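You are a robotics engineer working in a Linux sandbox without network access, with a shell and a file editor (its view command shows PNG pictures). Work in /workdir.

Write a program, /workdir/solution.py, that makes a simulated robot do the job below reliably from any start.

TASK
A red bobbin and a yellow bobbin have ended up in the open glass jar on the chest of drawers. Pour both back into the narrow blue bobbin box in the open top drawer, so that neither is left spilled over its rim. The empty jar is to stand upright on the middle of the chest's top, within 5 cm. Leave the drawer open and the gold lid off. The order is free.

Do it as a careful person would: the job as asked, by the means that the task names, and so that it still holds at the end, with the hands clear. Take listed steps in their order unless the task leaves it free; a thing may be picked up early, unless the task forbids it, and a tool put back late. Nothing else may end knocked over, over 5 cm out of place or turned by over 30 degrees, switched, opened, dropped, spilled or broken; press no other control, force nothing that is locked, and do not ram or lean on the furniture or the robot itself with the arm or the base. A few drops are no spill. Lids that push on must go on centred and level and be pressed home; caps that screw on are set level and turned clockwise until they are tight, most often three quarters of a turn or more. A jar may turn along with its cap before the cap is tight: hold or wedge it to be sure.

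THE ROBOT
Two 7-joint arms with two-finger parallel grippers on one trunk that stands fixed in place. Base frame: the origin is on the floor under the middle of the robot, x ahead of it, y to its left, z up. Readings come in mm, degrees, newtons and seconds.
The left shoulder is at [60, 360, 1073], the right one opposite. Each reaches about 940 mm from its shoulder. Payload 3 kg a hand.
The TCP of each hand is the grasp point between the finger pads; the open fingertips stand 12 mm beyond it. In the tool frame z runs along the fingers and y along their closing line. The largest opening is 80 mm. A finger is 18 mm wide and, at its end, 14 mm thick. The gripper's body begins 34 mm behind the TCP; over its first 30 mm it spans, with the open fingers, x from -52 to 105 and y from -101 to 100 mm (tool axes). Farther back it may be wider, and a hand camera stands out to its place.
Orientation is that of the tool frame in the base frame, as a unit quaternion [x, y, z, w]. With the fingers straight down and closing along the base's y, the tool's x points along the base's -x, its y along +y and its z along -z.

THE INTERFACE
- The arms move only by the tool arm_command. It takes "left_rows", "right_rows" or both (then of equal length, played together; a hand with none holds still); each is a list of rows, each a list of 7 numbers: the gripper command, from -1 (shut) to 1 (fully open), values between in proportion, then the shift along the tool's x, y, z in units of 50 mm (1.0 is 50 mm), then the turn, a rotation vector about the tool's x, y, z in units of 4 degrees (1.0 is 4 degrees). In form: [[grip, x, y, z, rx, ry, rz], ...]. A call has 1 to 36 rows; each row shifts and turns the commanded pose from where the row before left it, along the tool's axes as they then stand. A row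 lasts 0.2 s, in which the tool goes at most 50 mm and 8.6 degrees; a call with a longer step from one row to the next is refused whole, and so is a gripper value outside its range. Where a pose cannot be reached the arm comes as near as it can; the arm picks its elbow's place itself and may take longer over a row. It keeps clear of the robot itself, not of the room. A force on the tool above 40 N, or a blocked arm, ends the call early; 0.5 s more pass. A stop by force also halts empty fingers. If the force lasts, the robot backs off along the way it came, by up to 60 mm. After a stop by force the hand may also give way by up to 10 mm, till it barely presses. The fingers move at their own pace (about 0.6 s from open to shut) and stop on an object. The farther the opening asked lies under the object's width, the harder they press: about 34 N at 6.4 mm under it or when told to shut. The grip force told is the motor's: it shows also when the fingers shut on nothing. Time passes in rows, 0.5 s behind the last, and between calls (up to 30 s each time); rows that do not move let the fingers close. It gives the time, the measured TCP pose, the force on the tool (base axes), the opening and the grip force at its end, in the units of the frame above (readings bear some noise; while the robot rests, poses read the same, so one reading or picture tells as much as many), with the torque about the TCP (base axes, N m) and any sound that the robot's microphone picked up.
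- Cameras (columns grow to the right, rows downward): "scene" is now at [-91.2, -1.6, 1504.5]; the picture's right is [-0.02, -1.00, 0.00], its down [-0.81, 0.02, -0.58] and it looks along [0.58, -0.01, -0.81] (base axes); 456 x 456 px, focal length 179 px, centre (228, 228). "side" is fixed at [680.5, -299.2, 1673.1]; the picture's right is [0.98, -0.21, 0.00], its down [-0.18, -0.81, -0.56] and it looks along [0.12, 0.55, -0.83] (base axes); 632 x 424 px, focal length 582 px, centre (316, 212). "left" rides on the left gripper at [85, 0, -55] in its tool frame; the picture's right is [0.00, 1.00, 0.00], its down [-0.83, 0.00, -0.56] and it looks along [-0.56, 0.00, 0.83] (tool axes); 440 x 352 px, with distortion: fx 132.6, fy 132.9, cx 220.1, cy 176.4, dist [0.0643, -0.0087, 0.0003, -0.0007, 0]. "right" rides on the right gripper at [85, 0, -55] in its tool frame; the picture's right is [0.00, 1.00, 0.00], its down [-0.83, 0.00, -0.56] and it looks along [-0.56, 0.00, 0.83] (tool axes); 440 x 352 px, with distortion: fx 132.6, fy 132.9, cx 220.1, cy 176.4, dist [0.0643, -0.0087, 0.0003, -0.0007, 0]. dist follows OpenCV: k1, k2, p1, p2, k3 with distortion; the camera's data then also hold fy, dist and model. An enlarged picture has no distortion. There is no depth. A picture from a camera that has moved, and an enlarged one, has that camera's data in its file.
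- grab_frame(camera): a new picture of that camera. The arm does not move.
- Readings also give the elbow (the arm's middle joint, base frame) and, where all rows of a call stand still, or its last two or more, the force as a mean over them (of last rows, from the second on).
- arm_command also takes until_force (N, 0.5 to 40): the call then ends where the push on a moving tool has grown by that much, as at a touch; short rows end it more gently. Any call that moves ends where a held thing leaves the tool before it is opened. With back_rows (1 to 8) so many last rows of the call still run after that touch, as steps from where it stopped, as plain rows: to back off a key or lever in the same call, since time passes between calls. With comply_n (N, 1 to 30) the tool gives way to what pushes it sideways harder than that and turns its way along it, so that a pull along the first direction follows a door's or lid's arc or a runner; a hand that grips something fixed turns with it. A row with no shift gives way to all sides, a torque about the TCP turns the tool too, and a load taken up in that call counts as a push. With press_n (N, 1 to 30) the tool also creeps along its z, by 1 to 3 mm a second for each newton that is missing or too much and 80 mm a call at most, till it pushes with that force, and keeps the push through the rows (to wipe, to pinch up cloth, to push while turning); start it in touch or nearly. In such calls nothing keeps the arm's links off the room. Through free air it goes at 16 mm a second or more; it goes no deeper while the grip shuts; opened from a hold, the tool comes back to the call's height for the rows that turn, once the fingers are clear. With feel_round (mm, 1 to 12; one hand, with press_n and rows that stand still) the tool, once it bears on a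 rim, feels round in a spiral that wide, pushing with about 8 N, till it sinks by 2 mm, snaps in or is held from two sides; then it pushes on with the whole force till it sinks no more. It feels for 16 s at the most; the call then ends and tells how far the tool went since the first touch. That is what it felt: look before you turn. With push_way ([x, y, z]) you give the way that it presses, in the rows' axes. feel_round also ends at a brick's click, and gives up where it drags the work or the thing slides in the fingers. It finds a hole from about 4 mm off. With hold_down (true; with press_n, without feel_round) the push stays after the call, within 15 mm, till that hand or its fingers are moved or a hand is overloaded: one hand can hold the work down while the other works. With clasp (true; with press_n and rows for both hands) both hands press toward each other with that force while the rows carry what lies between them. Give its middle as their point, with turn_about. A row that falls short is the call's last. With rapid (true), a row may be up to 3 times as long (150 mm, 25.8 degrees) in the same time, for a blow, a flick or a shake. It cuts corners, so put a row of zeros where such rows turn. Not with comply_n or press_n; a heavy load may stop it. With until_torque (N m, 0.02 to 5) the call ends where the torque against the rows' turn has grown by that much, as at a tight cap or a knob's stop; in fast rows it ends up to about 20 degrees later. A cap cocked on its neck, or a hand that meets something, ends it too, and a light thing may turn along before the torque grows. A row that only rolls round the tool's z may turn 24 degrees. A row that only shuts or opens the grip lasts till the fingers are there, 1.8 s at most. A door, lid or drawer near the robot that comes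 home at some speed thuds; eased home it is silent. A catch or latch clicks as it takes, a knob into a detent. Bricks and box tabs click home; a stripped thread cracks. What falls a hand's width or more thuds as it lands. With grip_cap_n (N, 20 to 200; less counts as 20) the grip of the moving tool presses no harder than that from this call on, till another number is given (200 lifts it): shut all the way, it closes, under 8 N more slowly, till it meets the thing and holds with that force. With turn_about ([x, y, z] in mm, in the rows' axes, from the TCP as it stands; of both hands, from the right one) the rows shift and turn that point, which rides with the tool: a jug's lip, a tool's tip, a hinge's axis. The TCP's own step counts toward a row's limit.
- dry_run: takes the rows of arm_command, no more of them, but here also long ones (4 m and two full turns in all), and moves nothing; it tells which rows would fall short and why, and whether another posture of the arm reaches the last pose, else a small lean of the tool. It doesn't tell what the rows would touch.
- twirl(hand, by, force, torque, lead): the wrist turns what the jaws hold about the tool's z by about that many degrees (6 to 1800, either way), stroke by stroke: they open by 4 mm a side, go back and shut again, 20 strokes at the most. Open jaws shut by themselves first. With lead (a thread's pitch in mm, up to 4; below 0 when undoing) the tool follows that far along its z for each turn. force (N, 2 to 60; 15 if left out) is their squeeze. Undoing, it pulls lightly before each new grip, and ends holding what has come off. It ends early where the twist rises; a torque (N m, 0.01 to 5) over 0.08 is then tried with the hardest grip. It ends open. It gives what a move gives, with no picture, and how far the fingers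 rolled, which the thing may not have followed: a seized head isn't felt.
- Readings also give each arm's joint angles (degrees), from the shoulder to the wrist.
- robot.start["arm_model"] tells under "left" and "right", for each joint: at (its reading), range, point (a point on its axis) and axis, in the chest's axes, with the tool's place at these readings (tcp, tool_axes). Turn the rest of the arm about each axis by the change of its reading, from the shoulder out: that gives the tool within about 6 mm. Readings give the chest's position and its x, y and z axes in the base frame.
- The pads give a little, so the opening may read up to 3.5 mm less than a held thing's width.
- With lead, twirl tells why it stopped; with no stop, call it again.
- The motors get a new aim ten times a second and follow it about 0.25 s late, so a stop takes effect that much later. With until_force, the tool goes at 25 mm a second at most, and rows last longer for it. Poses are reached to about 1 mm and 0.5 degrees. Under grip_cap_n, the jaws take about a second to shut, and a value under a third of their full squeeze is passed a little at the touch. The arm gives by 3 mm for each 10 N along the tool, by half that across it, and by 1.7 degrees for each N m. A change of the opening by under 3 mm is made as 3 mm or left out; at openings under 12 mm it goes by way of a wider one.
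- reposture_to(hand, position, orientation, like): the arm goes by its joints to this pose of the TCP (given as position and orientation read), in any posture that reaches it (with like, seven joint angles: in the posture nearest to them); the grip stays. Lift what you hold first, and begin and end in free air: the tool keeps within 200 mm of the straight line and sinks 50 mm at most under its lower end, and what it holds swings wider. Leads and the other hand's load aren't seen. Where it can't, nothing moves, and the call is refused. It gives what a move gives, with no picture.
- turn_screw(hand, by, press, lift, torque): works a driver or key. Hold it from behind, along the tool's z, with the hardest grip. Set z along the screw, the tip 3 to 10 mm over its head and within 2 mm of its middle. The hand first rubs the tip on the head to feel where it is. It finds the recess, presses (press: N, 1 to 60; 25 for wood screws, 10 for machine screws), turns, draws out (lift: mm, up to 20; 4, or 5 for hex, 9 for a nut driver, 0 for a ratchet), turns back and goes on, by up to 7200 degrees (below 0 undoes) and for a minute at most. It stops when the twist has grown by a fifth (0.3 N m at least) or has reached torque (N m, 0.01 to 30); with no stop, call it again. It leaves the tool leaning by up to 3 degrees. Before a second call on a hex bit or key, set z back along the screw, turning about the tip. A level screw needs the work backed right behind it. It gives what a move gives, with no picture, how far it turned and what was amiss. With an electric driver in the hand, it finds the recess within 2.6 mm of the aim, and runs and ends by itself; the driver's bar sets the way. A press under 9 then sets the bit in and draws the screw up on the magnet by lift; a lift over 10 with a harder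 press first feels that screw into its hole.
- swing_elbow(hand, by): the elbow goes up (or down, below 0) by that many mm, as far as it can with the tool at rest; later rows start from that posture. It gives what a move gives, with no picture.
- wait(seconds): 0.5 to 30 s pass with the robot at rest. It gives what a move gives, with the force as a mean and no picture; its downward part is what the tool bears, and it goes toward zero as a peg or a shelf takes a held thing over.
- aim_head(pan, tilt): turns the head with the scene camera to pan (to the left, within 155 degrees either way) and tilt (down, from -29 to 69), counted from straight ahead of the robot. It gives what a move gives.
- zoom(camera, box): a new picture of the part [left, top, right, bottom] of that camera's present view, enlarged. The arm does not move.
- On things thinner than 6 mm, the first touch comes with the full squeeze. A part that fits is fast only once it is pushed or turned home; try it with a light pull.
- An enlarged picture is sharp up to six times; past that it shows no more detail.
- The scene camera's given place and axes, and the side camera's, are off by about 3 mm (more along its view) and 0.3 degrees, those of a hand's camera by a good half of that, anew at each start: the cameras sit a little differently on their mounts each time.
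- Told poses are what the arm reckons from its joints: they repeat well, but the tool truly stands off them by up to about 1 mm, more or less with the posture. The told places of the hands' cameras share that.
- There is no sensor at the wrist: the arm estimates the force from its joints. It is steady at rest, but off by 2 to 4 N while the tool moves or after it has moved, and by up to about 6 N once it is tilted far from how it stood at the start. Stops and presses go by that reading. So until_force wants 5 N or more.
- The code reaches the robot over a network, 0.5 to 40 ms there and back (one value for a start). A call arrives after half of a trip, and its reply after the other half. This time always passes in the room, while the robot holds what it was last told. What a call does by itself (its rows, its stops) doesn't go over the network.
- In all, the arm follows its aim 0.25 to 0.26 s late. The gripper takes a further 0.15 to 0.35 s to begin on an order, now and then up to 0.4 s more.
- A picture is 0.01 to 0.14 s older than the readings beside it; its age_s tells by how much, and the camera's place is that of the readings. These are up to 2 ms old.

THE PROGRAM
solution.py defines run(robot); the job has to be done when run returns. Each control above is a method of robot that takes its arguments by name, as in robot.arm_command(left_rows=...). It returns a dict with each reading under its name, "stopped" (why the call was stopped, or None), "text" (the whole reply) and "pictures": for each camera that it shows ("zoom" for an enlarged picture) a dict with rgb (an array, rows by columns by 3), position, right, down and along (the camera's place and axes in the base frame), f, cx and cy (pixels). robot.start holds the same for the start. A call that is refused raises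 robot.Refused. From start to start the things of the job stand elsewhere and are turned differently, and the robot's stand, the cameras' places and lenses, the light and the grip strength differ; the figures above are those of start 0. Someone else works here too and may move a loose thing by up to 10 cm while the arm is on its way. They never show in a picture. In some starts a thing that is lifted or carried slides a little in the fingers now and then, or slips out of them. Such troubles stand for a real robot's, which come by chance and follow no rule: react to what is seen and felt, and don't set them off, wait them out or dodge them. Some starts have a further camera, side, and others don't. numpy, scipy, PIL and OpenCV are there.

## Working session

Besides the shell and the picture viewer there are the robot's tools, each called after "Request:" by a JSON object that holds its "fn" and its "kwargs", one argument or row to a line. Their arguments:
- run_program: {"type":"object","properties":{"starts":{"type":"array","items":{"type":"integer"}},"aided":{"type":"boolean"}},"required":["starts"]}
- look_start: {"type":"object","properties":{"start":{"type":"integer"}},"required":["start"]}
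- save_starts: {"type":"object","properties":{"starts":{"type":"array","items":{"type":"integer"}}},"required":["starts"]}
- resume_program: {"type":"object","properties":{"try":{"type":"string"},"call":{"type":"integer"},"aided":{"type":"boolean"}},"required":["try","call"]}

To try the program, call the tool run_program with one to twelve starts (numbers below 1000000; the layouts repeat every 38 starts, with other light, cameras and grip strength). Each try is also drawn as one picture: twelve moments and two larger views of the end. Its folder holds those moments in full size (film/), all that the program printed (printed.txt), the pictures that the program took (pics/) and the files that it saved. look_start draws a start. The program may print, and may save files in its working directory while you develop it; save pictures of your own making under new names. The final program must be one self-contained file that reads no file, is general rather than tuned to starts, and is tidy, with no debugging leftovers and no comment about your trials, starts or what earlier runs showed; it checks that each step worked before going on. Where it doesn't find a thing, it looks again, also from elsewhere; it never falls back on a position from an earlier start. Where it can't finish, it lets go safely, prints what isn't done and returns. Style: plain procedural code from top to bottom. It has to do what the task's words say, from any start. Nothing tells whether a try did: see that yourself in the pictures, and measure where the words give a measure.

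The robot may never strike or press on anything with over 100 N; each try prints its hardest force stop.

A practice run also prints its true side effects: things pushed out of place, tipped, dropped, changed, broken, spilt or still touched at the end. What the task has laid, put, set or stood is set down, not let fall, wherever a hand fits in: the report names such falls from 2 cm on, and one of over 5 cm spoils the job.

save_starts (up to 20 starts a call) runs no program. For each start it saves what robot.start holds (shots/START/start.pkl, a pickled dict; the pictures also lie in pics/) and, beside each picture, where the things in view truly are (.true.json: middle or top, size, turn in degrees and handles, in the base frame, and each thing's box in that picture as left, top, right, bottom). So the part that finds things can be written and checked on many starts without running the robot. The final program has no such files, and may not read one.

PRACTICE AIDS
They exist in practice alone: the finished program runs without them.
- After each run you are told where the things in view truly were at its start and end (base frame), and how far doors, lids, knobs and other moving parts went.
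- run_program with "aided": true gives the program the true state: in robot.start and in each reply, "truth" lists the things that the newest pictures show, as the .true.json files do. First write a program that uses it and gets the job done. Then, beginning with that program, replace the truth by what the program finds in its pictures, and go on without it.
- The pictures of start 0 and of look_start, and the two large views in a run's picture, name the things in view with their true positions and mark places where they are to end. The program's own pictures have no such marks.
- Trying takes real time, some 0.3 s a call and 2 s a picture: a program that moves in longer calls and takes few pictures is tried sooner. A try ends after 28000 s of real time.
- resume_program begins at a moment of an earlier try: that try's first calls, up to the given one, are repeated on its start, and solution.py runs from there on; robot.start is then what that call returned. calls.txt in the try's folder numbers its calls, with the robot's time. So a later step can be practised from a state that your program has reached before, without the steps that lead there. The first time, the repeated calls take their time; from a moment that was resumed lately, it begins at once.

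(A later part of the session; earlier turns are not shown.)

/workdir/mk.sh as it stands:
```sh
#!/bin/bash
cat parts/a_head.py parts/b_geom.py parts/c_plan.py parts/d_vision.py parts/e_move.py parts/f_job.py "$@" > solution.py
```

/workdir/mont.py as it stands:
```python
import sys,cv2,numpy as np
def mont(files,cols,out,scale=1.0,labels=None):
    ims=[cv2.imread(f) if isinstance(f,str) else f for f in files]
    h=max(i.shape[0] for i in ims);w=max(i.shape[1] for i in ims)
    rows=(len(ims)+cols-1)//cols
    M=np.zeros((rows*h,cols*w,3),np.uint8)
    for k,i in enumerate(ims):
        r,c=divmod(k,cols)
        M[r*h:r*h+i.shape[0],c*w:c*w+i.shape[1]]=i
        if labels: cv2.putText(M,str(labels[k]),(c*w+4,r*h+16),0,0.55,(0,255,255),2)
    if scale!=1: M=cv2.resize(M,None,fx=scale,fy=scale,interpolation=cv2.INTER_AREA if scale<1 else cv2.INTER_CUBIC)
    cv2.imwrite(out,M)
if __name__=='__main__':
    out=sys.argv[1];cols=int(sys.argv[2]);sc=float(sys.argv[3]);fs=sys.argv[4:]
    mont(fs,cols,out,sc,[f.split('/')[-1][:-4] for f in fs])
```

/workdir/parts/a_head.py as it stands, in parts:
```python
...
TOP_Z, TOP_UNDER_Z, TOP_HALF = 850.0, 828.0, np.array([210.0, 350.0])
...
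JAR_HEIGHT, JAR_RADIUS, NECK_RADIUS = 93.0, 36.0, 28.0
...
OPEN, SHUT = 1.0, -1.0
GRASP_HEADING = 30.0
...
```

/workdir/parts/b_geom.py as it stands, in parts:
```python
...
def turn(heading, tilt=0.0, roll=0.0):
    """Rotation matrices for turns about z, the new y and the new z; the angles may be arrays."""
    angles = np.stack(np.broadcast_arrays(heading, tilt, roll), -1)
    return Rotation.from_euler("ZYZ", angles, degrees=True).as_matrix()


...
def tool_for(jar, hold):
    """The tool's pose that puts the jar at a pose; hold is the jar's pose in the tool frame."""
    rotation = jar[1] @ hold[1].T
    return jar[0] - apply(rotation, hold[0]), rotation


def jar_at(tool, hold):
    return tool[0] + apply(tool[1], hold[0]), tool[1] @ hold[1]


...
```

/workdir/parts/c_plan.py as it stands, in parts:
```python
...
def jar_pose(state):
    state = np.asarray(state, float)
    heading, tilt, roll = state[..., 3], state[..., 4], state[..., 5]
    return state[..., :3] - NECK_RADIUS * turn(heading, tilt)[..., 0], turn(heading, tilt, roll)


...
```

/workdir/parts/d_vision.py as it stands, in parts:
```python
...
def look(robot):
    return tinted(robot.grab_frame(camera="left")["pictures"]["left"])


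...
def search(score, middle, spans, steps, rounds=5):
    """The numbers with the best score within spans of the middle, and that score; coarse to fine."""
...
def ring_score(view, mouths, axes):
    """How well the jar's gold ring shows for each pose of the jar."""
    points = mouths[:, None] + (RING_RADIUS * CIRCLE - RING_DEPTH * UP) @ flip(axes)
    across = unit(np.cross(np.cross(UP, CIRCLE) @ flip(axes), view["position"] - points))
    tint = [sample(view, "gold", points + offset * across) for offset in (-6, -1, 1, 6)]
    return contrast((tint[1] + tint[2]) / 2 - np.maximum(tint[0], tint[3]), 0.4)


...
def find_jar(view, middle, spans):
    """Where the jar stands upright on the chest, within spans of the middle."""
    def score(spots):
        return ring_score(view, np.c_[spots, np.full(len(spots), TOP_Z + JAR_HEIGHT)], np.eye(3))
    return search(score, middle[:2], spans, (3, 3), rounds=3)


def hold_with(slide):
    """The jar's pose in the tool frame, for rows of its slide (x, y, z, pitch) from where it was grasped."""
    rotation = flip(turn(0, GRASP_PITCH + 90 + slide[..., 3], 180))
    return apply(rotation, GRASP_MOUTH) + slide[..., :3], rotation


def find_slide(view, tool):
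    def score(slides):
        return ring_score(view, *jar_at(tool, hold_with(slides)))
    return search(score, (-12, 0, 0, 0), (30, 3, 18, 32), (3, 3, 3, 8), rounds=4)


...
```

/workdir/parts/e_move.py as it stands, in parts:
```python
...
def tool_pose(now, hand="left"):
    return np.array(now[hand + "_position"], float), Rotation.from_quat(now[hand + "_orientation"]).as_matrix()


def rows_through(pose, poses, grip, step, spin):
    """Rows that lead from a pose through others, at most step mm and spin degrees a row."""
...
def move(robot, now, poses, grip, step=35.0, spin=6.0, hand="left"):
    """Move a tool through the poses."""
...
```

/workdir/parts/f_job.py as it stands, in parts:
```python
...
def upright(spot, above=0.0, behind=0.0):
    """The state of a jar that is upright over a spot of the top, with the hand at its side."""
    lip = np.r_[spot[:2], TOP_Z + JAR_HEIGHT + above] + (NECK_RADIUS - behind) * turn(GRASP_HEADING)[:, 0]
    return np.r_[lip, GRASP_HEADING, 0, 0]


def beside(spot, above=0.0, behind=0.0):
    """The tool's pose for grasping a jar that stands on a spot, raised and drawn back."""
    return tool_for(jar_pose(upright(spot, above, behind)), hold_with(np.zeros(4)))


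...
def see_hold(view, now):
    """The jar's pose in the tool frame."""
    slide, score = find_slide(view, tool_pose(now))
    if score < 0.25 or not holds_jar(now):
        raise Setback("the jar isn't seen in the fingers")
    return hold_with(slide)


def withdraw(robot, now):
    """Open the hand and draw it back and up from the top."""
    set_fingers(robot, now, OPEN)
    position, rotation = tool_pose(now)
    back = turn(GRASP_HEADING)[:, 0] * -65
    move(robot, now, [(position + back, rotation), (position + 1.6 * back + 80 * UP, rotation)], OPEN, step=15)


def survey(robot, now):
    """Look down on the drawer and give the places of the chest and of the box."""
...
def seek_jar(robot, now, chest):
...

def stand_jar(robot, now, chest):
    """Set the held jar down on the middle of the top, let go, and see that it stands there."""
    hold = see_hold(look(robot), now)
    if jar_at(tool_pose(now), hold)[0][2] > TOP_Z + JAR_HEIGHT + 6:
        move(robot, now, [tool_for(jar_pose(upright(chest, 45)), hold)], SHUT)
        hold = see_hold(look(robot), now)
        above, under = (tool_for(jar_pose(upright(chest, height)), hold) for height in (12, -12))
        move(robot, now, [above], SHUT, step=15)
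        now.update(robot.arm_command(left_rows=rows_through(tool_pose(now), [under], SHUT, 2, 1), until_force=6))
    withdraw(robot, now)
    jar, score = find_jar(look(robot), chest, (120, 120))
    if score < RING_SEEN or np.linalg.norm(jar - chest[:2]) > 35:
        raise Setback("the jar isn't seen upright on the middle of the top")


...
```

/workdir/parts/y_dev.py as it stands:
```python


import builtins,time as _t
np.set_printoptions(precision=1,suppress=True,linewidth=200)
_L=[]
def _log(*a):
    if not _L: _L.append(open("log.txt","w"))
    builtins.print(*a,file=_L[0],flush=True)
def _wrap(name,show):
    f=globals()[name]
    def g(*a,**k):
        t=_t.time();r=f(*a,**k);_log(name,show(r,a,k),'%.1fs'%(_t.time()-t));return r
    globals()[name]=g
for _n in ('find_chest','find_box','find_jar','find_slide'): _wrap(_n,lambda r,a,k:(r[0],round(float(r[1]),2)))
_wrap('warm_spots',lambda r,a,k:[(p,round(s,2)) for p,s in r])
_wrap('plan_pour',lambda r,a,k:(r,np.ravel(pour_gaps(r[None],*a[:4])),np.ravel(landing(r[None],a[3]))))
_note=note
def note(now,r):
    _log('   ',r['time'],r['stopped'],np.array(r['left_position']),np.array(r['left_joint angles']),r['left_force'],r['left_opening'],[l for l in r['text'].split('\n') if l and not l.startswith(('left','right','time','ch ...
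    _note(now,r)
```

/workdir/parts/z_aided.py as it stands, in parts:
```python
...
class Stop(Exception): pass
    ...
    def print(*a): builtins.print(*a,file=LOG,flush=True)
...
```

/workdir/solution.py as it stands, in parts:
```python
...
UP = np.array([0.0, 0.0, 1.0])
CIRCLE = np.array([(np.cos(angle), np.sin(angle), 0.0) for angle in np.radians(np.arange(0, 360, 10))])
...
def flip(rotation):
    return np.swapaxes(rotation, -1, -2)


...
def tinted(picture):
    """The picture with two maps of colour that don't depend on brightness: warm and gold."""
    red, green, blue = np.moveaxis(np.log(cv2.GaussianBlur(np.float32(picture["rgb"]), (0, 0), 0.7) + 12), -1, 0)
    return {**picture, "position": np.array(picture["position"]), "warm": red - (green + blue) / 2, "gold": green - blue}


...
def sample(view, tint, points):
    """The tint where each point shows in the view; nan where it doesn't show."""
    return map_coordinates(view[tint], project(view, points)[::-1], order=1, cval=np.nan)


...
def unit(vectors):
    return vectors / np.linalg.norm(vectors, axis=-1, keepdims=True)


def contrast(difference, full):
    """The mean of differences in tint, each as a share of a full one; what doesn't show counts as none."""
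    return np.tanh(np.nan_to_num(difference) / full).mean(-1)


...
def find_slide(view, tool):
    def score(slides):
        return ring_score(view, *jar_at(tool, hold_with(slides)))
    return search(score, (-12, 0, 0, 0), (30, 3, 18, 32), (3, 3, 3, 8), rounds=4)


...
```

View /workdir/runs/015_start66/film.png

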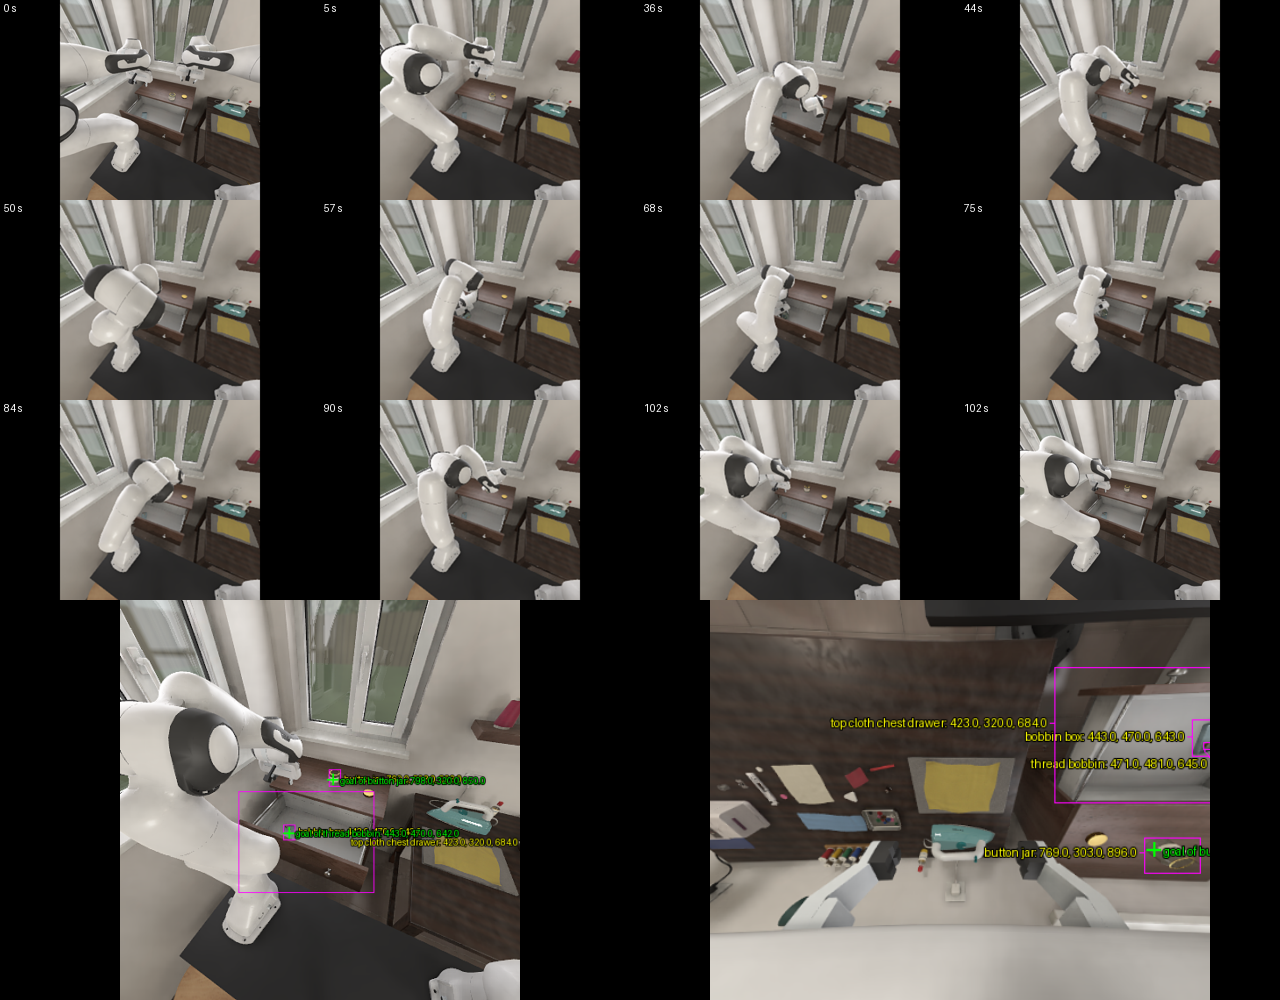

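```bash
cd /workdir; grep -n -B1 find_slide runs/015_start66/log.txt | cut -c1-150; for d in runs/01[1-5]_start*; do [ -f $d/log.txt ] && echo $d $(grep find_slide $d/log.txt | sed 's/.*\[\(.*\)\].*/\1/' | awk -F, '{printf "%d/%d/%d  ", $1,$3,$4}'); done; ls runs/015_start66/pics/*left.png
```

```text
16-    39.5 None [636.6 197.3 942.8] [  44.8   22.6  -14.1  129.7 -111.5   69.4  -23.9] [-0.5, -2.4, -1.8] 71.4 []
17:find_slide (array([ 0.2, -0.4,  0.4,  1.5]), 0.69) 0.8s
--
22-    50.4 None [444.4 421.7 962.1] [ 117.6   36.5 -118.7  157.9   38.    41.6 -158.1] [-0.2, -0.8, -3.0] 71.5 []
23:find_slide (array([-1.7, -0.2, -0.4,  6.5]), 0.75) 0.8s
--
26-    57.4 None [434.1 427.6 724.1] [  29.5   33.7  -33.3  143.    64.4   33.4 -184.9] [0.2, 0.7, -1.5] 71.5 []
27:find_slide (array([-1.7, -0.2, -0.4,  7.5]), 0.75) 0.7s
--
35-    77.9 None [435.6 427.6 726.1] [  27.8   32.8  -32.3  143.1   64.3   33.5 -184.7] [0.5, -1.1, -1.8] 71.5 []
36:find_slide (array([-1.3,  0. , -0.9, 13. ]), 0.77) 0.2s
--
42-    89.8 None [664.8 256.9 986.2] [ 23.2  14.6  -7.2 116.2 -42.8  49.3 -75. ] [-1.0, -2.2, -2.5] 71.5 []
43:find_slide (array([-2.8, -0.4,  0.2, 16.5]), 0.75) 0.7s
44-    92.1 None [795.1 316.9 950.9] [  25.5   33.2  -20.9  103.1 -111.9   31.9  -37.5] [-1.7, -3.2, -2.3] 71.5 []
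45:find_slide (array([-9. , -0.2,  8.2, 44.5]), 0.77) 0.7s
runs/011_start24 -1/1/1 -1/0/0 0/1/0 -1/0/0 -1/1/0 -2/2/1
runs/011_start25 0/1/0 -7/0/1 -7/0/2 -8/0/3 -7/0/1 -8/2/3
runs/011_start26 -1/0/1 -1/0/2 -1/0/0 -1/0/0 -1/0/0 -1/1/0
runs/011_start27 -1/3/0 0/0/-2 0/0/-1 -1/0/-1 -1/2/0 -2/4/0
runs/011_start28 0/1/0 0/-1/-2 -1/0/-2 5/-1/-1 2/0/-2 1/0/0
runs/011_start29 -2/2/1 -3/1/1 -3/0/1 -3/0/0 -2/2/0 -3/3/2
runs/011_start30 0/-2/0 0/-3/1 0/-3/1 0/-3/1 0/-3/0 -4/-1/1
runs/011_start31 0/0/0 0/0/2 0/0/2 0/-1/1 0/-1/1 0/0/0
runs/011_start32 0/0/0 1/-1/-1 -2/-1/0 -3/0/0 0/0/1 1/-1/1 1/-1/0 2/0/0 2/0/0 1/3/0
runs/011_start33 2/-4/0 2/-4/1 1/-4/1 1/-4/1 1/-3/1 1/-3/1
runs/011_start34 -3/5/-2 -3/4/-2 -3/4/-2 -3/5/-2 -3/5/-2 -2/3/-4
runs/011_start35 3/-1/1 2/-2/3 2/-2/1 2/-1/1 3/-2/0 2/0/2
runs/012_start36 0/0/0 0/0/0 -2/1/5 -2/1/5 -2/1/5 -2/1/4
runs/012_start37 -1/0/1 -1/0/1 -1/0/1 -1/0/0 -1/0/0 -1/0/1
runs/012_start38 1/-3/0 1/-4/1 1/-3/1 3/-3/2 3/-3/0 2/-2/1
runs/012_start39 -1/1/1 -1/0/0 -1/0/0 -1/0/1 -1/1/2 -2/2/3
runs/012_start40 -3/4/1 -3/3/0 -2/3/0 -3/3/0 -3/4/0 -3/5/1
runs/012_start41 -3/5/1 -6/7/4 -6/6/3 -6/6/2 -5/8/0 -5/9/1
runs/012_start42 0/0/1 -1/0/2 0/-1/1 -1/-1/1 0/0/0 -1/0/0
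runs/012_start43 2/0/0 1/0/0 1/0/0 1/0/0 2/0/1 1/0/0
runs/012_start44 -3/3/0 -3/2/0 -3/2/0 -3/2/-1 -3/4/0 -3/6/1 -3/3/0 -3/4/0 -3/4/0 -3/6/1 -3/5/0 -3/2/-1 -3/2/-1 -3/3/0 -2/3/-2 -2/4/0 -2/2/-1 -2/1/-1 -2/2/-1 -2/4/0
runs/012_start45 0/1/1 -1/0/2 -1/0/2 0/0/4 -1/1/5 0/1/4
runs/012_start48 0/-3/0 0/-3/1 0/-3/1 0/-3/1 0/-3/1 0/-3/0
runs/012_start52 0/0/0 1/-1/-1 0/-1/0 0/0/0 0/0/-2 0/0/-1
runs/013_start26
runs/014_start46 0/2/-1 0/0/-1 0/0/-2 0/0/-2 0/0/-4 0/1/-3
runs/014_start47 0/2/1 0/1/1 0/1/0 0/1/0 0/1/0 0/3/0
runs/014_start49 3/-5/1 2/-6/2 3/-6/1 3/-6/1 3/-6/0 3/-5/1
runs/014_start50 0/-1/0 -4/0/6 -4/-1/5 0/-2/8 -2/0/13 -2/-1/12
runs/014_start51 0/0/0 0/-1/2 0/-1/1 3/0/3 1/0/9 1/0/11
runs/014_start53 0/-2/1 -3/0/2 -3/-1/1 -2/-1/0 -2/0/0 -3/0/0
runs/014_start54 -3/6/2 -2/3/-1 -2/2/0 -3/3/0 -2/4/0 -3/6/1
runs/014_start55 0/3/0 0/1/0 0/1/0 -1/2/0 0/3/0 -1/4/0
runs/014_start56 1/-2/1 1/-4/1 1/-3/1 0/-3/1 1/-3/0 0/-1/2
runs/014_start57 0/2/1 -7/1/3 -7/0/3 -7/1/3 -10/2/7 -10/2/7
runs/014_start58 -2/4/1 -1/2/0 -1/3/0 -2/3/0 -2/4/0 -2/4/0
runs/014_start82 -1/0/1 -1/0/2 -2/0/2 -1/0/1 0/0/0 -1/0/1
runs/015_start59 -3/0/1 -5/-1/1 -5/-1/1 -5/-1/0 -8/-2/0 -7/-1/2
runs/015_start60 0/0/1 0/-1/0 0/-1/0 0/-1/0 0/0/0 0/0/0
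runs/015_start61 -1/1/0 -3/1/3 -5/1/8 -5/1/12 -7/3/20 -7/2/17
runs/015_start62 -2/2/0 -4/1/2 -3/0/2 -3/0/2 -5/0/6 -7/0/7
runs/015_start63 -1/0/0 -2/0/2 -2/0/2 -2/0/1 -1/-1/-1 -1/0/0
runs/015_start64 1/-1/0 0/-1/1 0/-1/1 0/-1/1 0/-1/0 0/0/0
runs/015_start65 -1/2/1 -6/0/2 -5/0/-1 -5/0/-1 -4/0/0 -14/2/1
runs/015_start66 0/0/1 -1/0/6 -1/0/7 -1/0/13 -2/0/16 -9/8/44
runs/015_start67 -1/0/0 -2/0/1 -1/0/0 -2/-1/0 -1/0/0 -1/0/0
runs/015_start68 -1/3/0 -2/1/-1 -3/2/7 -3/1/6 -3/2/8 -2/1/9
runs/015_start69 0/0/0 0/-1/-1 -1/0/0 -1/0/0 0/0/0 0/0/0
runs/015_start70 0/0/1 0/-1/1 0/-1/0 0/-1/0 0/0/0 0/0/1
runs/015_start66/pics/000_left.png
runs/015_start66/pics/004_left.png
runs/015_start66/pics/007_left.png
runs/015_start66/pics/010_left.png
runs/015_start66/pics/012_left.png
runs/015_start66/pics/014_left.png
runs/015_start66/pics/019_left.png
runs/015_start66/pics/027_left.png
runs/015_start66/pics/030_left.png
runs/015_start66/pics/040_left.png
runs/015_start66/pics/048_left.png
runs/015_start66/pics/050_left.png
runs/015_start66/pics/056_left.png
runs/015_start66/pics/059_left.png
```

```bash
cd /workdir; python3 - <<'E'
p='parts/f_job.py'; s=open(p).read()
old=s[s.index('def stand_jar'):s.index('    withdraw(robot, now)\n    jar, score = find_jar(look(robot), chest')]
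new='''def stand_jar(robot, now, chest):
    """Set the held jar down on the middle of the top, let go once it is level there, and see that it stands."""
    for _ in range(5):
        hold = see_hold(look(robot), now)
        mouth, axes = jar_at(tool_pose(now), hold)
        if mouth[2] < TOP_Z + JAR_HEIGHT + 6 and axes[2, 2] > np.cos(np.radians(8)):
            break
        move(robot, now, [tool_for(jar_pose(upright(chest, 45)), hold)], SHUT)
        hold = see_hold(look(robot), now)
        above, under = (tool_for(jar_pose(upright(chest, height)), hold) for height in (15, -12))
        move(robot, now, [above], SHUT, step=15)
        now.update(robot.arm_command(left_rows=rows_through(tool_pose(now), [under], SHUT, 2, 1), until_force=6))
'''
s=s.replace(old,new)
open(p,'w').write(s)
p='parts/d_vision.py'; s=open(p).read()
s=s.replace("search(score, (-12, 0, 0, 0), (30, 3, 18, 32), (3, 3, 3, 8), rounds=4)","search(score, (-12, 0, 0, 12), (30, 3, 18, 40), (3, 3, 3, 8), rounds=4)")
open(p,'w').write(s)
E
./mk.sh parts/y_dev.py; python3 -c "import solution"; python3 mont.py v/m.png 3 1 runs/015_start66/pics/0{48,50,56}_left.png
```

```text
(no output)
```

View /workdir/v/m.png

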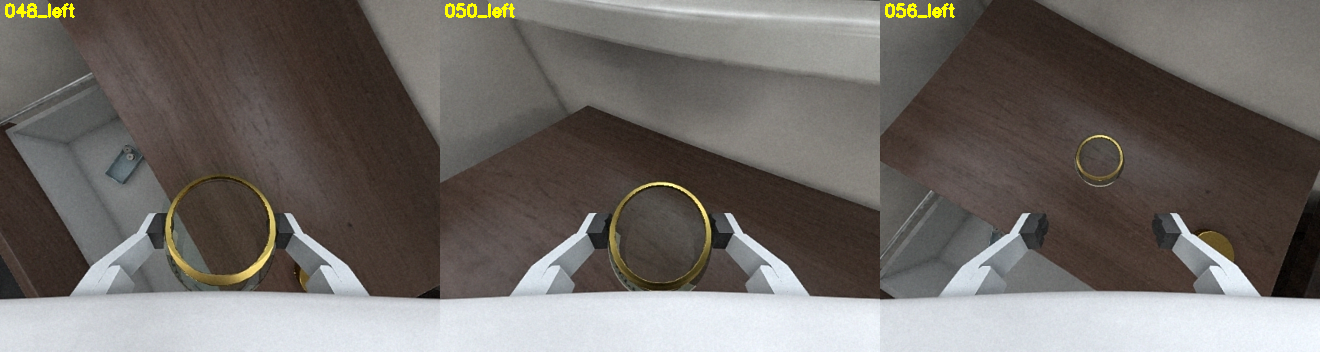

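```bash
cd /workdir; cat > t_amb.py <<'E'
import json,sys,cv2,numpy as np
from PIL import Image
from solution import *
import solution as S
def load(f):
    d=json.load(open(f.replace('.png','.json')))
    d['rgb']=np.array(Image.open(f).convert('RGB')); return d
print({k:v for k,v in load('runs/015_start66/pics/050_left.png').items() if k!='rgb'})
ims=[]
for n in ('040','048','050'):
    a=np.array(Image.open(f'runs/015_start66/pics/{n}_left.png').convert('RGB'))[160:305,140:300]
    a=(255*(a/255.)**0.6).astype('uint8')
    ims.append(cv2.resize(a,None,fx=3.5,fy=3.5,interpolation=cv2.INTER_CUBIC))
Image.fromarray(np.hstack(ims)).save('v/m.png')
E
python3 t_amb.py
```

```text
{'position': [775.6, 306.9, 1050.1], 'right': [0.4967, -0.8679, 0.0068], 'down': [-0.7073, -0.4093, -0.5762], 'along': [0.503, 0.2814, -0.8172], 'f': 132.6, 'cx': 220.1, 'cy': 176.4, 'fy': 132.9, 'dist': [0.0643, -0.0087, 0.0003, -0.0007, 0], 'model': 'radial', 'age_s': 0.043}
```

View /workdir/v/m.png

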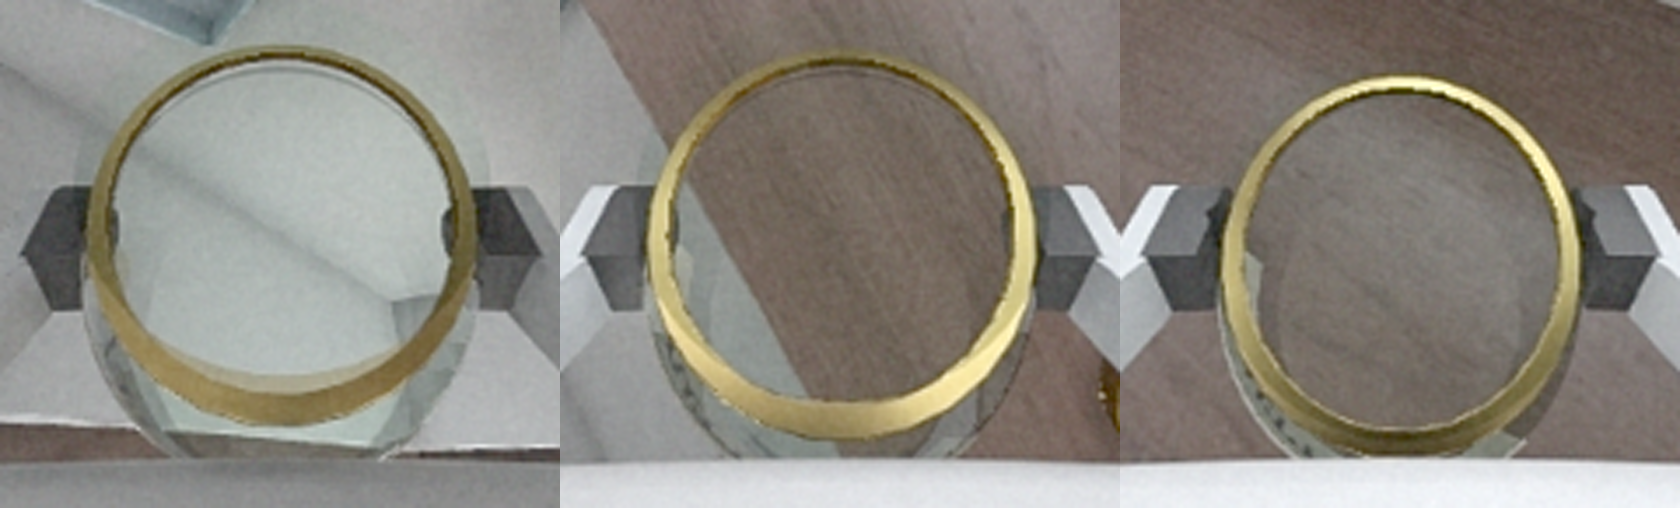

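```bash
cd /workdir; cat > parts/x4.py <<'E'


def run(robot):
    import pickle
    now = dict(robot.start)
    chest, box = survey(robot, now)
    jar = seek_jar(robot, now, chest)
    for above, behind, step in ((80, 110, 35), (0, 65, 25), (0, 0, 10)):
        move(robot, now, [beside(jar, above, behind)], OPEN, step)
        jar, score = find_jar(look(robot), jar, (120, 120))
    out = []
    for down in (0, 14):
        for pitch in ((0, 10, 18, 24, 30, 36, 44, 54) if not down else (54, 44, 36, 30, 24, 18, 10, 0, -8)):
            rotation = hold_with(np.array([0, 0, 0, pitch]))[1]
            slide = np.r_[rotation @ [0, 0, -down], pitch]
            move(robot, now, [tool_for(jar_pose(upright(jar)), hold_with(slide))], OPEN, 10)
            out.append((slide, tool_pose(now), robot.grab_frame(camera="left")["pictures"]["left"]))
    pickle.dump((jar, out), open("ring.pkl", "wb"))
E
./mk.sh parts/x4.py
```

```text
(no output)
```

Request:
{"fn": "run_program", "kwargs": {
  "starts": [3,11,28],
  "aided": true
}}

```text
start 3: the program ran to its end; ended at 31 s after 46 calls; force stops 0; side effects: none; picture: runs/016_start3/film.png
truly, at the start (base frame, mm): button jar middle [700.0, 82.0, 896.0], turned -90.0 degrees; bobbin box top [500.0, 356.0, 638.0], turned 129.0 degrees; cloth chest top top [798.0, 270.0, 850.0], turned -90.0 degrees; thread bobbin middle [700.0, 95.0, 860.0], turned -90.0 degrees; bobbin box middle [500.0, 356.0, 643.0], turned 129.0 degrees; thread bobbin middle [700.0, 69.0, 860.0], turned -90.0 degrees; jar lid middle [800.0, -38.0, 857.0], turned -90.0 degrees
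truly, at the end (base frame, mm): button jar middle [703.0, 84.0, 896.0], turned -90.0 degrees; bobbin box top [500.0, 356.0, 638.0], turned 129.0 degrees; cloth chest top top [798.0, 270.0, 850.0], turned -90.0 degrees; thread bobbin middle [703.0, 97.0, 860.0], turned -90.0 degrees; bobbin box middle [500.0, 356.0, 643.0], turned 129.0 degrees; thread bobbin middle [703.0, 71.0, 860.0], turned -90.0 degrees; jar lid middle [800.0, -38.0, 857.0], turned -90.0 degrees; top cloth chest drawer middle [423.0, 270.0, 684.0], slid to 310.0 (shut 0.0, open 313.0)
truly, parts that move: top cloth chest drawer slides from 0 (shut) to 313 (open) mm: 310 at the start, 310 to 310 on the way, 310 at the end

start 11: the program ran to its end; ended at 27 s after 46 calls; force stops 0; side effects: none; picture: runs/016_start11/film.png
truly, at the start (base frame, mm): button jar middle [700.0, 112.0, 896.0], turned -90.0 degrees; bobbin box top [467.0, 373.0, 638.0], turned -64.0 degrees; cloth chest top top [798.0, 270.0, 850.0], turned -90.0 degrees; thread bobbin middle [700.0, 125.0, 860.0], turned -90.0 degrees; bobbin box middle [467.0, 373.0, 643.0], turned -64.0 degrees; thread bobbin middle [700.0, 99.0, 860.0], turned -90.0 degrees; jar lid middle [800.0, -8.0, 857.0], turned -90.0 degrees
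truly, at the end (base frame, mm): button jar middle [700.0, 112.0, 896.0], turned -91.0 degrees; bobbin box top [467.0, 373.0, 638.0], turned -64.0 degrees; cloth chest top top [798.0, 270.0, 850.0], turned -90.0 degrees; thread bobbin middle [700.0, 125.0, 860.0], turned -91.0 degrees; bobbin box middle [467.0, 373.0, 643.0], turned -64.0 degrees; thread bobbin middle [700.0, 99.0, 860.0], turned -91.0 degrees; jar lid middle [800.0, -8.0, 857.0], turned -90.0 degrees; top cloth chest drawer middle [422.0, 270.0, 684.0], slid to 310.0 (shut 0.0, open 313.0)
truly, parts that move: top cloth chest drawer slides from 0 (shut) to 313 (open) mm: 310 at the start, 310 to 310 on the way, 310 at the end

start 28: the program ran to its end; ended at 28 s after 46 calls; force stops 0; side effects: none; picture: runs/016_start28/film.png
truly, at the start (base frame, mm): button jar middle [640.0, 200.0, 896.0], turned -90.0 degrees; bobbin box top [443.0, 470.0, 638.0], turned 25.0 degrees; cloth chest top top [798.0, 320.0, 850.0], turned -90.0 degrees; thread bobbin middle [640.0, 213.0, 860.0], turned -90.0 degrees; bobbin box middle [443.0, 470.0, 643.0], turned 25.0 degrees; thread bobbin middle [640.0, 187.0, 860.0], turned -90.0 degrees; creased cotton piece middle [578.0, -419.0, 773.0], its own corners [[473.0, -287.0, 774.0], [467.0, -530.0, 783.0], [667.0, -544.0, 774.0], [677.0, -301.0, 773.0]], 100% lying open; pressing board middle [575.0, -415.0, 766.0], turned -90.0 degrees; second window handle middle [344.0, 829.0, 1424.0], turned to 0.0 degrees (shut 0.0, open 90.0)
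truly, at the end (base frame, mm): button jar middle [640.0, 200.0, 896.0], turned -90.0 degrees; bobbin box top [443.0, 470.0, 638.0], turned 25.0 degrees; cloth chest top top [798.0, 320.0, 850.0], turned -90.0 degrees; thread bobbin middle [640.0, 213.0, 860.0], turned -90.0 degrees; bobbin box middle [443.0, 470.0, 643.0], turned 25.0 degrees; thread bobbin middle [640.0, 187.0, 860.0], turned -90.0 degrees; jar lid middle [740.0, 80.0, 857.0], turned -90.0 degrees; top cloth chest drawer middle [422.0, 320.0, 684.0], slid to 310.0 (shut 0.0, open 313.0)
truly, parts that move: second window handle turns from 0 (shut) to 90 (open) degrees: 0 at the start, 0 to 0 on the way, 0 at the end; top cloth chest drawer slides from 0 (shut) to 313 (open) mm: 310 at the start, 310 to 310 on the way, 310 at the end
```

```bash
cd /workdir; cat > t_amb.py <<'E'
import pickle,cv2,numpy as np
from PIL import Image
from solution import *
np.set_printoptions(precision=1,suppress=True,linewidth=200)
for s in (3,11,28):
    jar,out=pickle.load(open(f'runs/016_start{s}/ring.pkl','rb'))
    print(s,jar)
    ims=[]
    for slide,tool,pic in out:
        v=tinted(pic); e,sc=find_slide(v,tool)
        if s==11: print(slide,e,round(sc,2))
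        else: print(int(slide[3]),'->',e[3],end='; ')
        a=pic['rgb'][150:320,140:300]
        ims.append(cv2.resize((255*(a/255.)**0.6).astype('uint8'),None,fx=1.6,fy=1.6,interpolation=cv2.INTER_CUBIC))
    print()
    if s==11:
        ims.append(ims[0]*0)
        Image.fromarray(np.vstack([np.hstack(ims[i:i+6]) for i in (0,6,12)])).save('v/m.png')
E
python3 t_amb.py
```

```text
3 [703.2  84.8]
0 -> 0.0; 10 -> 9.5; 18 -> 16.0; 24 -> 20.0; 30 -> 35.5; 36 -> 35.0; 44 -> 39.5; 54 -> 40.0; 54 -> 5.0; 44 -> 47.0; 36 -> 33.5; 30 -> 35.0; 24 -> 43.0; 18 -> 45.0; 10 -> 9.0; 0 -> 0.5; -8 -> -8.0; 
11 [700.7 111.3]
[0. 0. 0. 0.] [-2.6 -0.4  3.4  1.5] 0.67
[ 0.  0.  0. 10.] [ 3.4  0.  14.6 60. ] 0.72
[ 0.  0.  0. 18.] [-3.   0.2  2.6 23. ] 0.73
[ 0.  0.  0. 24.] [-2.2  0.2  3.8 29. ] 0.71
[ 0.  0.  0. 30.] [ 0.   0.6  1.9 25.5] 0.7
[ 0.  0.  0. 36.] [ 2.1  0.   4.5 34.5] 0.71
[ 0.  0.  0. 44.] [ 5.4  0.   2.6 30. ] 0.74
[ 0.  0.  0. 54.] [ 9.  -1.3  3.  35. ] 0.79
[-7.4 -0.  11.9 54. ] [-9.4  0.4 14.2 56. ] 0.75
[-9.4 -0.  10.4 44. ] [-12.4  -0.2  12.8  44. ] 0.76
[-10.7  -0.    9.   36. ] [-14.4   0.2   9.   29.5] 0.74
[-11.6  -0.    7.8  30. ] [-13.7   0.6  11.2  39. ] 0.71
[-12.4  -0.    6.6  24. ] [-13.9   0.   12.2  38. ] 0.74
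[-13.   -0.    5.2  18. ] [-13.1   0.   13.7  44. ] 0.75
[-13.6  -0.    3.4  10. ] [-15.8  -0.9   6.4  12.5] 0.72
[-14.  -0.   1.   0.] [-17.2  -0.4   3.4   2.5] 0.66
[-14.  -0.  -1.  -8.] [-15.6   1.1   0.4  -7.5] 0.64

28 [639.1 199.8]
0 -> 1.5; 10 -> 11.0; 18 -> 22.5; 24 -> 34.0; 30 -> 33.0; 36 -> 32.0; 44 -> 40.5; 54 -> 45.5; 54 -> 55.5; 44 -> 37.0; 36 -> 34.0; 30 -> 35.0; 24 -> 34.5; 18 -> 21.0; 10 -> 10.5; 0 -> 0.5; -8 -> -7.0; 
```

View /workdir/v/m.png

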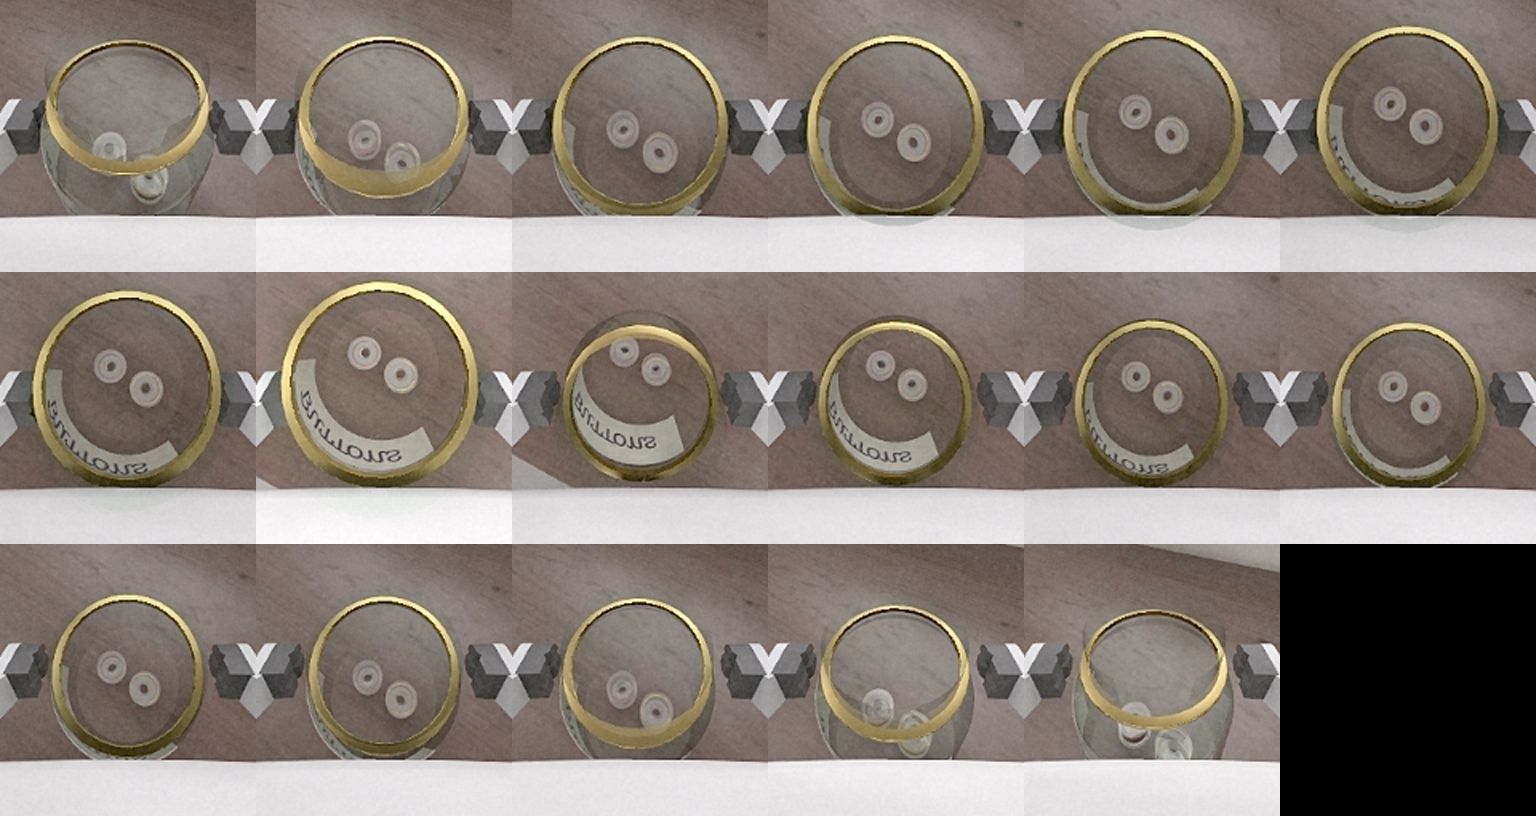

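```bash
cd /workdir; cat > t_band.py <<'E'
import pickle,cv2,numpy as np,time
from solution import *
from scipy.optimize import minimize
np.set_printoptions(precision=2,suppress=True,linewidth=200)
def band(view,mouths,axes,P,e=0.8,full=0.3):
    r,d,dr,dd,w=P
    points=mouths[:,None]+(r*CIRCLE-d*UP)@flip(axes)
    across=unit(np.cross(np.cross(UP,CIRCLE)@flip(axes),view["position"]-points))
    half=w+np.abs((across*((dr*CIRCLE-dd*UP)@flip(axes))).sum(-1,keepdims=True))
    return np.mean([contrast(sample(view,"gold",points+s*(half-e)*across)-sample(view,"gold",points+s*(half+e)*across),full) for s in (-1,1)],0)
D={}
for s in (3,11,28):
    jar,out=pickle.load(open(f'runs/016_start{s}/ring.pkl','rb'))
    D[s]=(jar,[(sl,tool,tinted(p)) for sl,tool,p in out])
if __name__=='__main__':
    T={3:(703,84),11:(700,112),28:(640,200)}
    def fit_off(v,m0,P):
        f=lambda o:band(v,m0+o,np.eye(3),P)
        return search(f,(0,0,0),(5,5,5),(1,1,1),rounds=2)
    P=np.array([29.1,15.2,2.5,2.5,0.6])
    items=[(v,np.r_[T[s],943.]) for s in D for _,_,v in D[s][1]]
    for it in range(4):
        offs=np.array([fit_off(v,m,P)[0] for v,m in items])
        def cost(x):
            Q=np.r_[x[0],15.2,x[1:4]]
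            return -np.mean([band(v,(m+o+[0,0,x[4]])[None],np.eye(3),Q)[0] for (v,m),o in zip(items,offs)])
        x0=np.r_[P[0],P[2:],0]
        r=minimize(cost,x0,method='Nelder-Mead',options=dict(initial_simplex=np.vstack([x0,x0+0.5*np.eye(5)]),xatol=.02,fatol=1e-4))
        P=np.r_[r.x[0],15.2,r.x[1:4]]
        print(P,r.x[4],-r.fun,offs.reshape(3,-1,3).mean(1).ravel(),offs.reshape(3,-1,3).std(1).mean(0))
E
time python3 t_band.py
```

```text
[28.37 15.2   1.02 -0.43  0.9 ] 2.0607193154380616 0.6690055727958679 [ 0.5   0.94  2.46  1.68  0.01 -2.22  0.12  0.19  0.44] [2.41 1.63 1.33]
[28.34 15.2   0.95 -0.51  0.93] 0.08525085060184046 0.6953755021095276 [ 0.6   0.96  4.57  1.69 -0.01 -0.04  0.22  0.24  2.54] [2.34 1.55 1.18]
[28.3  15.2   0.86 -0.54  1.  ] 0.09171837752879256 0.6963198781013489 [0.59 0.96 4.69 1.66 0.   0.06 0.21 0.24 2.66] [2.35 1.58 1.22]
[28.27 15.2   0.83 -0.51  1.03] 0.07081274954090877 0.6965903639793396 [ 0.56  0.99  4.78  1.65 -0.06  0.16  0.19  0.24  2.76] [2.38 1.58 1.2 ]
real	0m9.458s
user	0m8.796s
sys	0m0.845s
```

```bash
cd /workdir; cat > t_band2.py <<'E'
from t_band import *
from PIL import Image
T={3:(703,84),11:(700,112),28:(640,200)}
rows=[]
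for s in (11,28):
    f=turn(GRASP_HEADING)[:,0]
    u,z=np.meshgrid(np.arange(-42,42,0.06),np.arange(0,-26,-0.06))
    pts=np.r_[T[s],943.]+u[...,None]*f+z[...,None]*UP
    acc=[]
    for sl,tool,v in D[s][1]:
        g=sample(v,'gold',pts); acc.append(np.clip((g-np.nanmedian(g))/0.6,0,1))
    a=np.nan_to_num(np.array(acc))
    im=np.dstack([a.mean(0),np.sort(a,0)[3],np.sort(a,0)[1]])
    im=(im*255).astype('uint8')
    for k in range(-40,41,5): im[::3,int((k+42)/0.06)]=(0,0,255)
    for k in range(0,26,5): im[int(k/0.06),::3]=(0,0,255)
    rows.append(im)
Image.fromarray(np.vstack(rows)).save('v/m.png')
E
python3 t_band2.py
```

```text
(no output)
```

View /workdir/v/m.png

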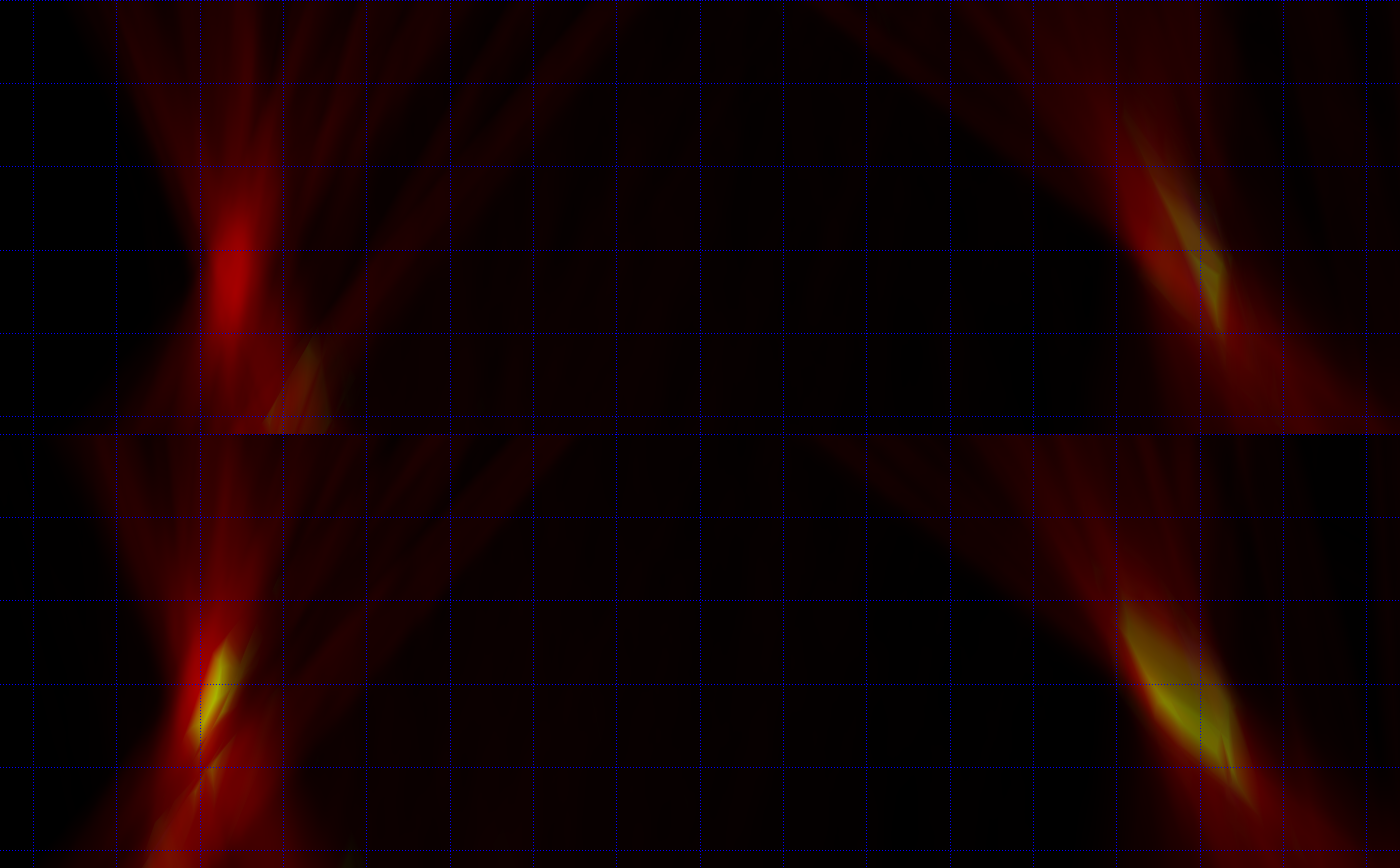

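```bash
cd /workdir; cat > t_band3.py <<'E'
from t_band import *
np.set_printoptions(precision=0,suppress=True,linewidth=200)
def report(name,est):
    print(name)
    for s in D:
        print('  ',np.array([est(v,tool)[3] for sl,tool,v in D[s][1]]))
print(np.array([sl[3] for sl,_,_ in D[3][1]]))
for lam in (0.001,0.002,0.004):
    report(lam,lambda v,tool:search(lambda x:ring_score(v,*jar_at(tool,hold_with(x)))-lam*np.abs(x[:,3]),(-12,0,0,8),(30,3,18,24),(3,3,3,8),rounds=4)[0])
for P in ((28.7,15.5,1.7,2.5,0.8),(28.7,15.5,1.2,1.5,1.0),(28.7,15.5,2,2,0.3)):
    def est(v,tool):
        x=search(lambda x:ring_score(v,*jar_at(tool,hold_with(x))),(-12,0,0,8),(30,3,18,24),(3,3,3,8),rounds=2)[0]
        h=hold_with(x); c=h[0]-15.2*h[1][:,2]
        def conv(y):
            r=hold_with(y)[1]; return y[:,:3]+15.2*r[:,:,2],r
        y,sc=search(lambda y:band(v,*jar_at(tool,conv(y)),P,e=1.0),np.r_[c,20],(4,1,4,40),(1,1,1,4),rounds=2)
        return y
    report(P,est)
E
time python3 t_band3.py
```

```text
[ 0. 10. 18. 24. 30. 36. 44. 54. 54. 44. 36. 30. 24. 18. 10.  0. -8.]
0.001
   [ 0.  8. 15. 19. 30. 35. 31. 33.  4. 19. 28. 17. 18. 20.  8.  0. -8.]
   [ 2. 10. 22. 17. 24. 30. 30. 32.  7. 17. 23. 22. 28. 23. 10.  2. -7.]
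   [ 0. 11. 21. 27. 27. 30. 26. 25.  6. 18. 31. 33. 23. 20. 10.  0. -7.]
0.002
   [ 0.  6. 13. 12. 14. 27. 28. 28.  4. 17. 18. 16. 16. 14.  6.  0. -8.]
   [ 1. 10. 21. 16. 16. 23. 28. 30.  6. 17. 20. 20. 17. 14. 10.  0. -6.]
   [ 0. 10. 20. 27. 20. 29. 26. 25.  1. 18. 22. 26. 21. 17. 10.  0. -6.]
0.004
   [ 0.  6.  8.  8. 14. 22. 22. 26.  4. 15. 14. 12. 14. 10.  6.  0. -6.]
   [ 0. 10. 12. 14. 14. 16. 25. 26.  5. 16. 19. 14. 14. 12.  8.  0. -6.]
   [ 0.  9. 18. 15. 20. 26. 24. 24.  0. 16. 20. 18. 14. 14.  8.  0. -6.]
(28.7, 15.5, 1.7, 2.5, 0.8)
   [-1.  7. 44. 44. 44. 43. 43. 49. 54. 45. 44. 42. 42. 41. 47. -2. -5.]
   [ 0.  9. 38. 43. 44. 43. 42. 45. 55. 45. 43. 42. 40. 41. 46.  0. -5.]
   [ 1.  7. 43. 40. 41. 42. 44. 46. 54. 45. 43. 41. 42. 41. 46.  0. -5.]
(28.7, 15.5, 1.2, 1.5, 1.0)
   [-1.  6. 46. 49. 47. 47. 46. 48. 54. 48. 46. 44. 45. 44. 49. -1. -8.]
   [ 0.  8. 48. 48. 46. 45. 44. 46. 55. 46. 44. 43. 44. 43. 50.  1. -8.]
   [ 0.  6. 46. 42. 44. 43. 46. 47. 54. 45. 43. 43. 44. 43.  7. -1. -8.]
(28.7, 15.5, 2, 2, 0.3)
   [-2.  6. 46. 44. 45. 44. 43. 47. 54. 46. 44. 43. 43. 43. 48.  0. -9.]
   [-1. 52. 46. 44. 44. 44. 40. 46. 55. 45. 43. 43. 42. 42. 49.  6. -8.]
   [ 0.  9. 44. 40. 42. 42. 45. 47. 53. 45. 43. 43. 42. 42. 48.  2. -8.]
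real	0m44.893s
user	0m36.258s
sys	0m8.785s
```

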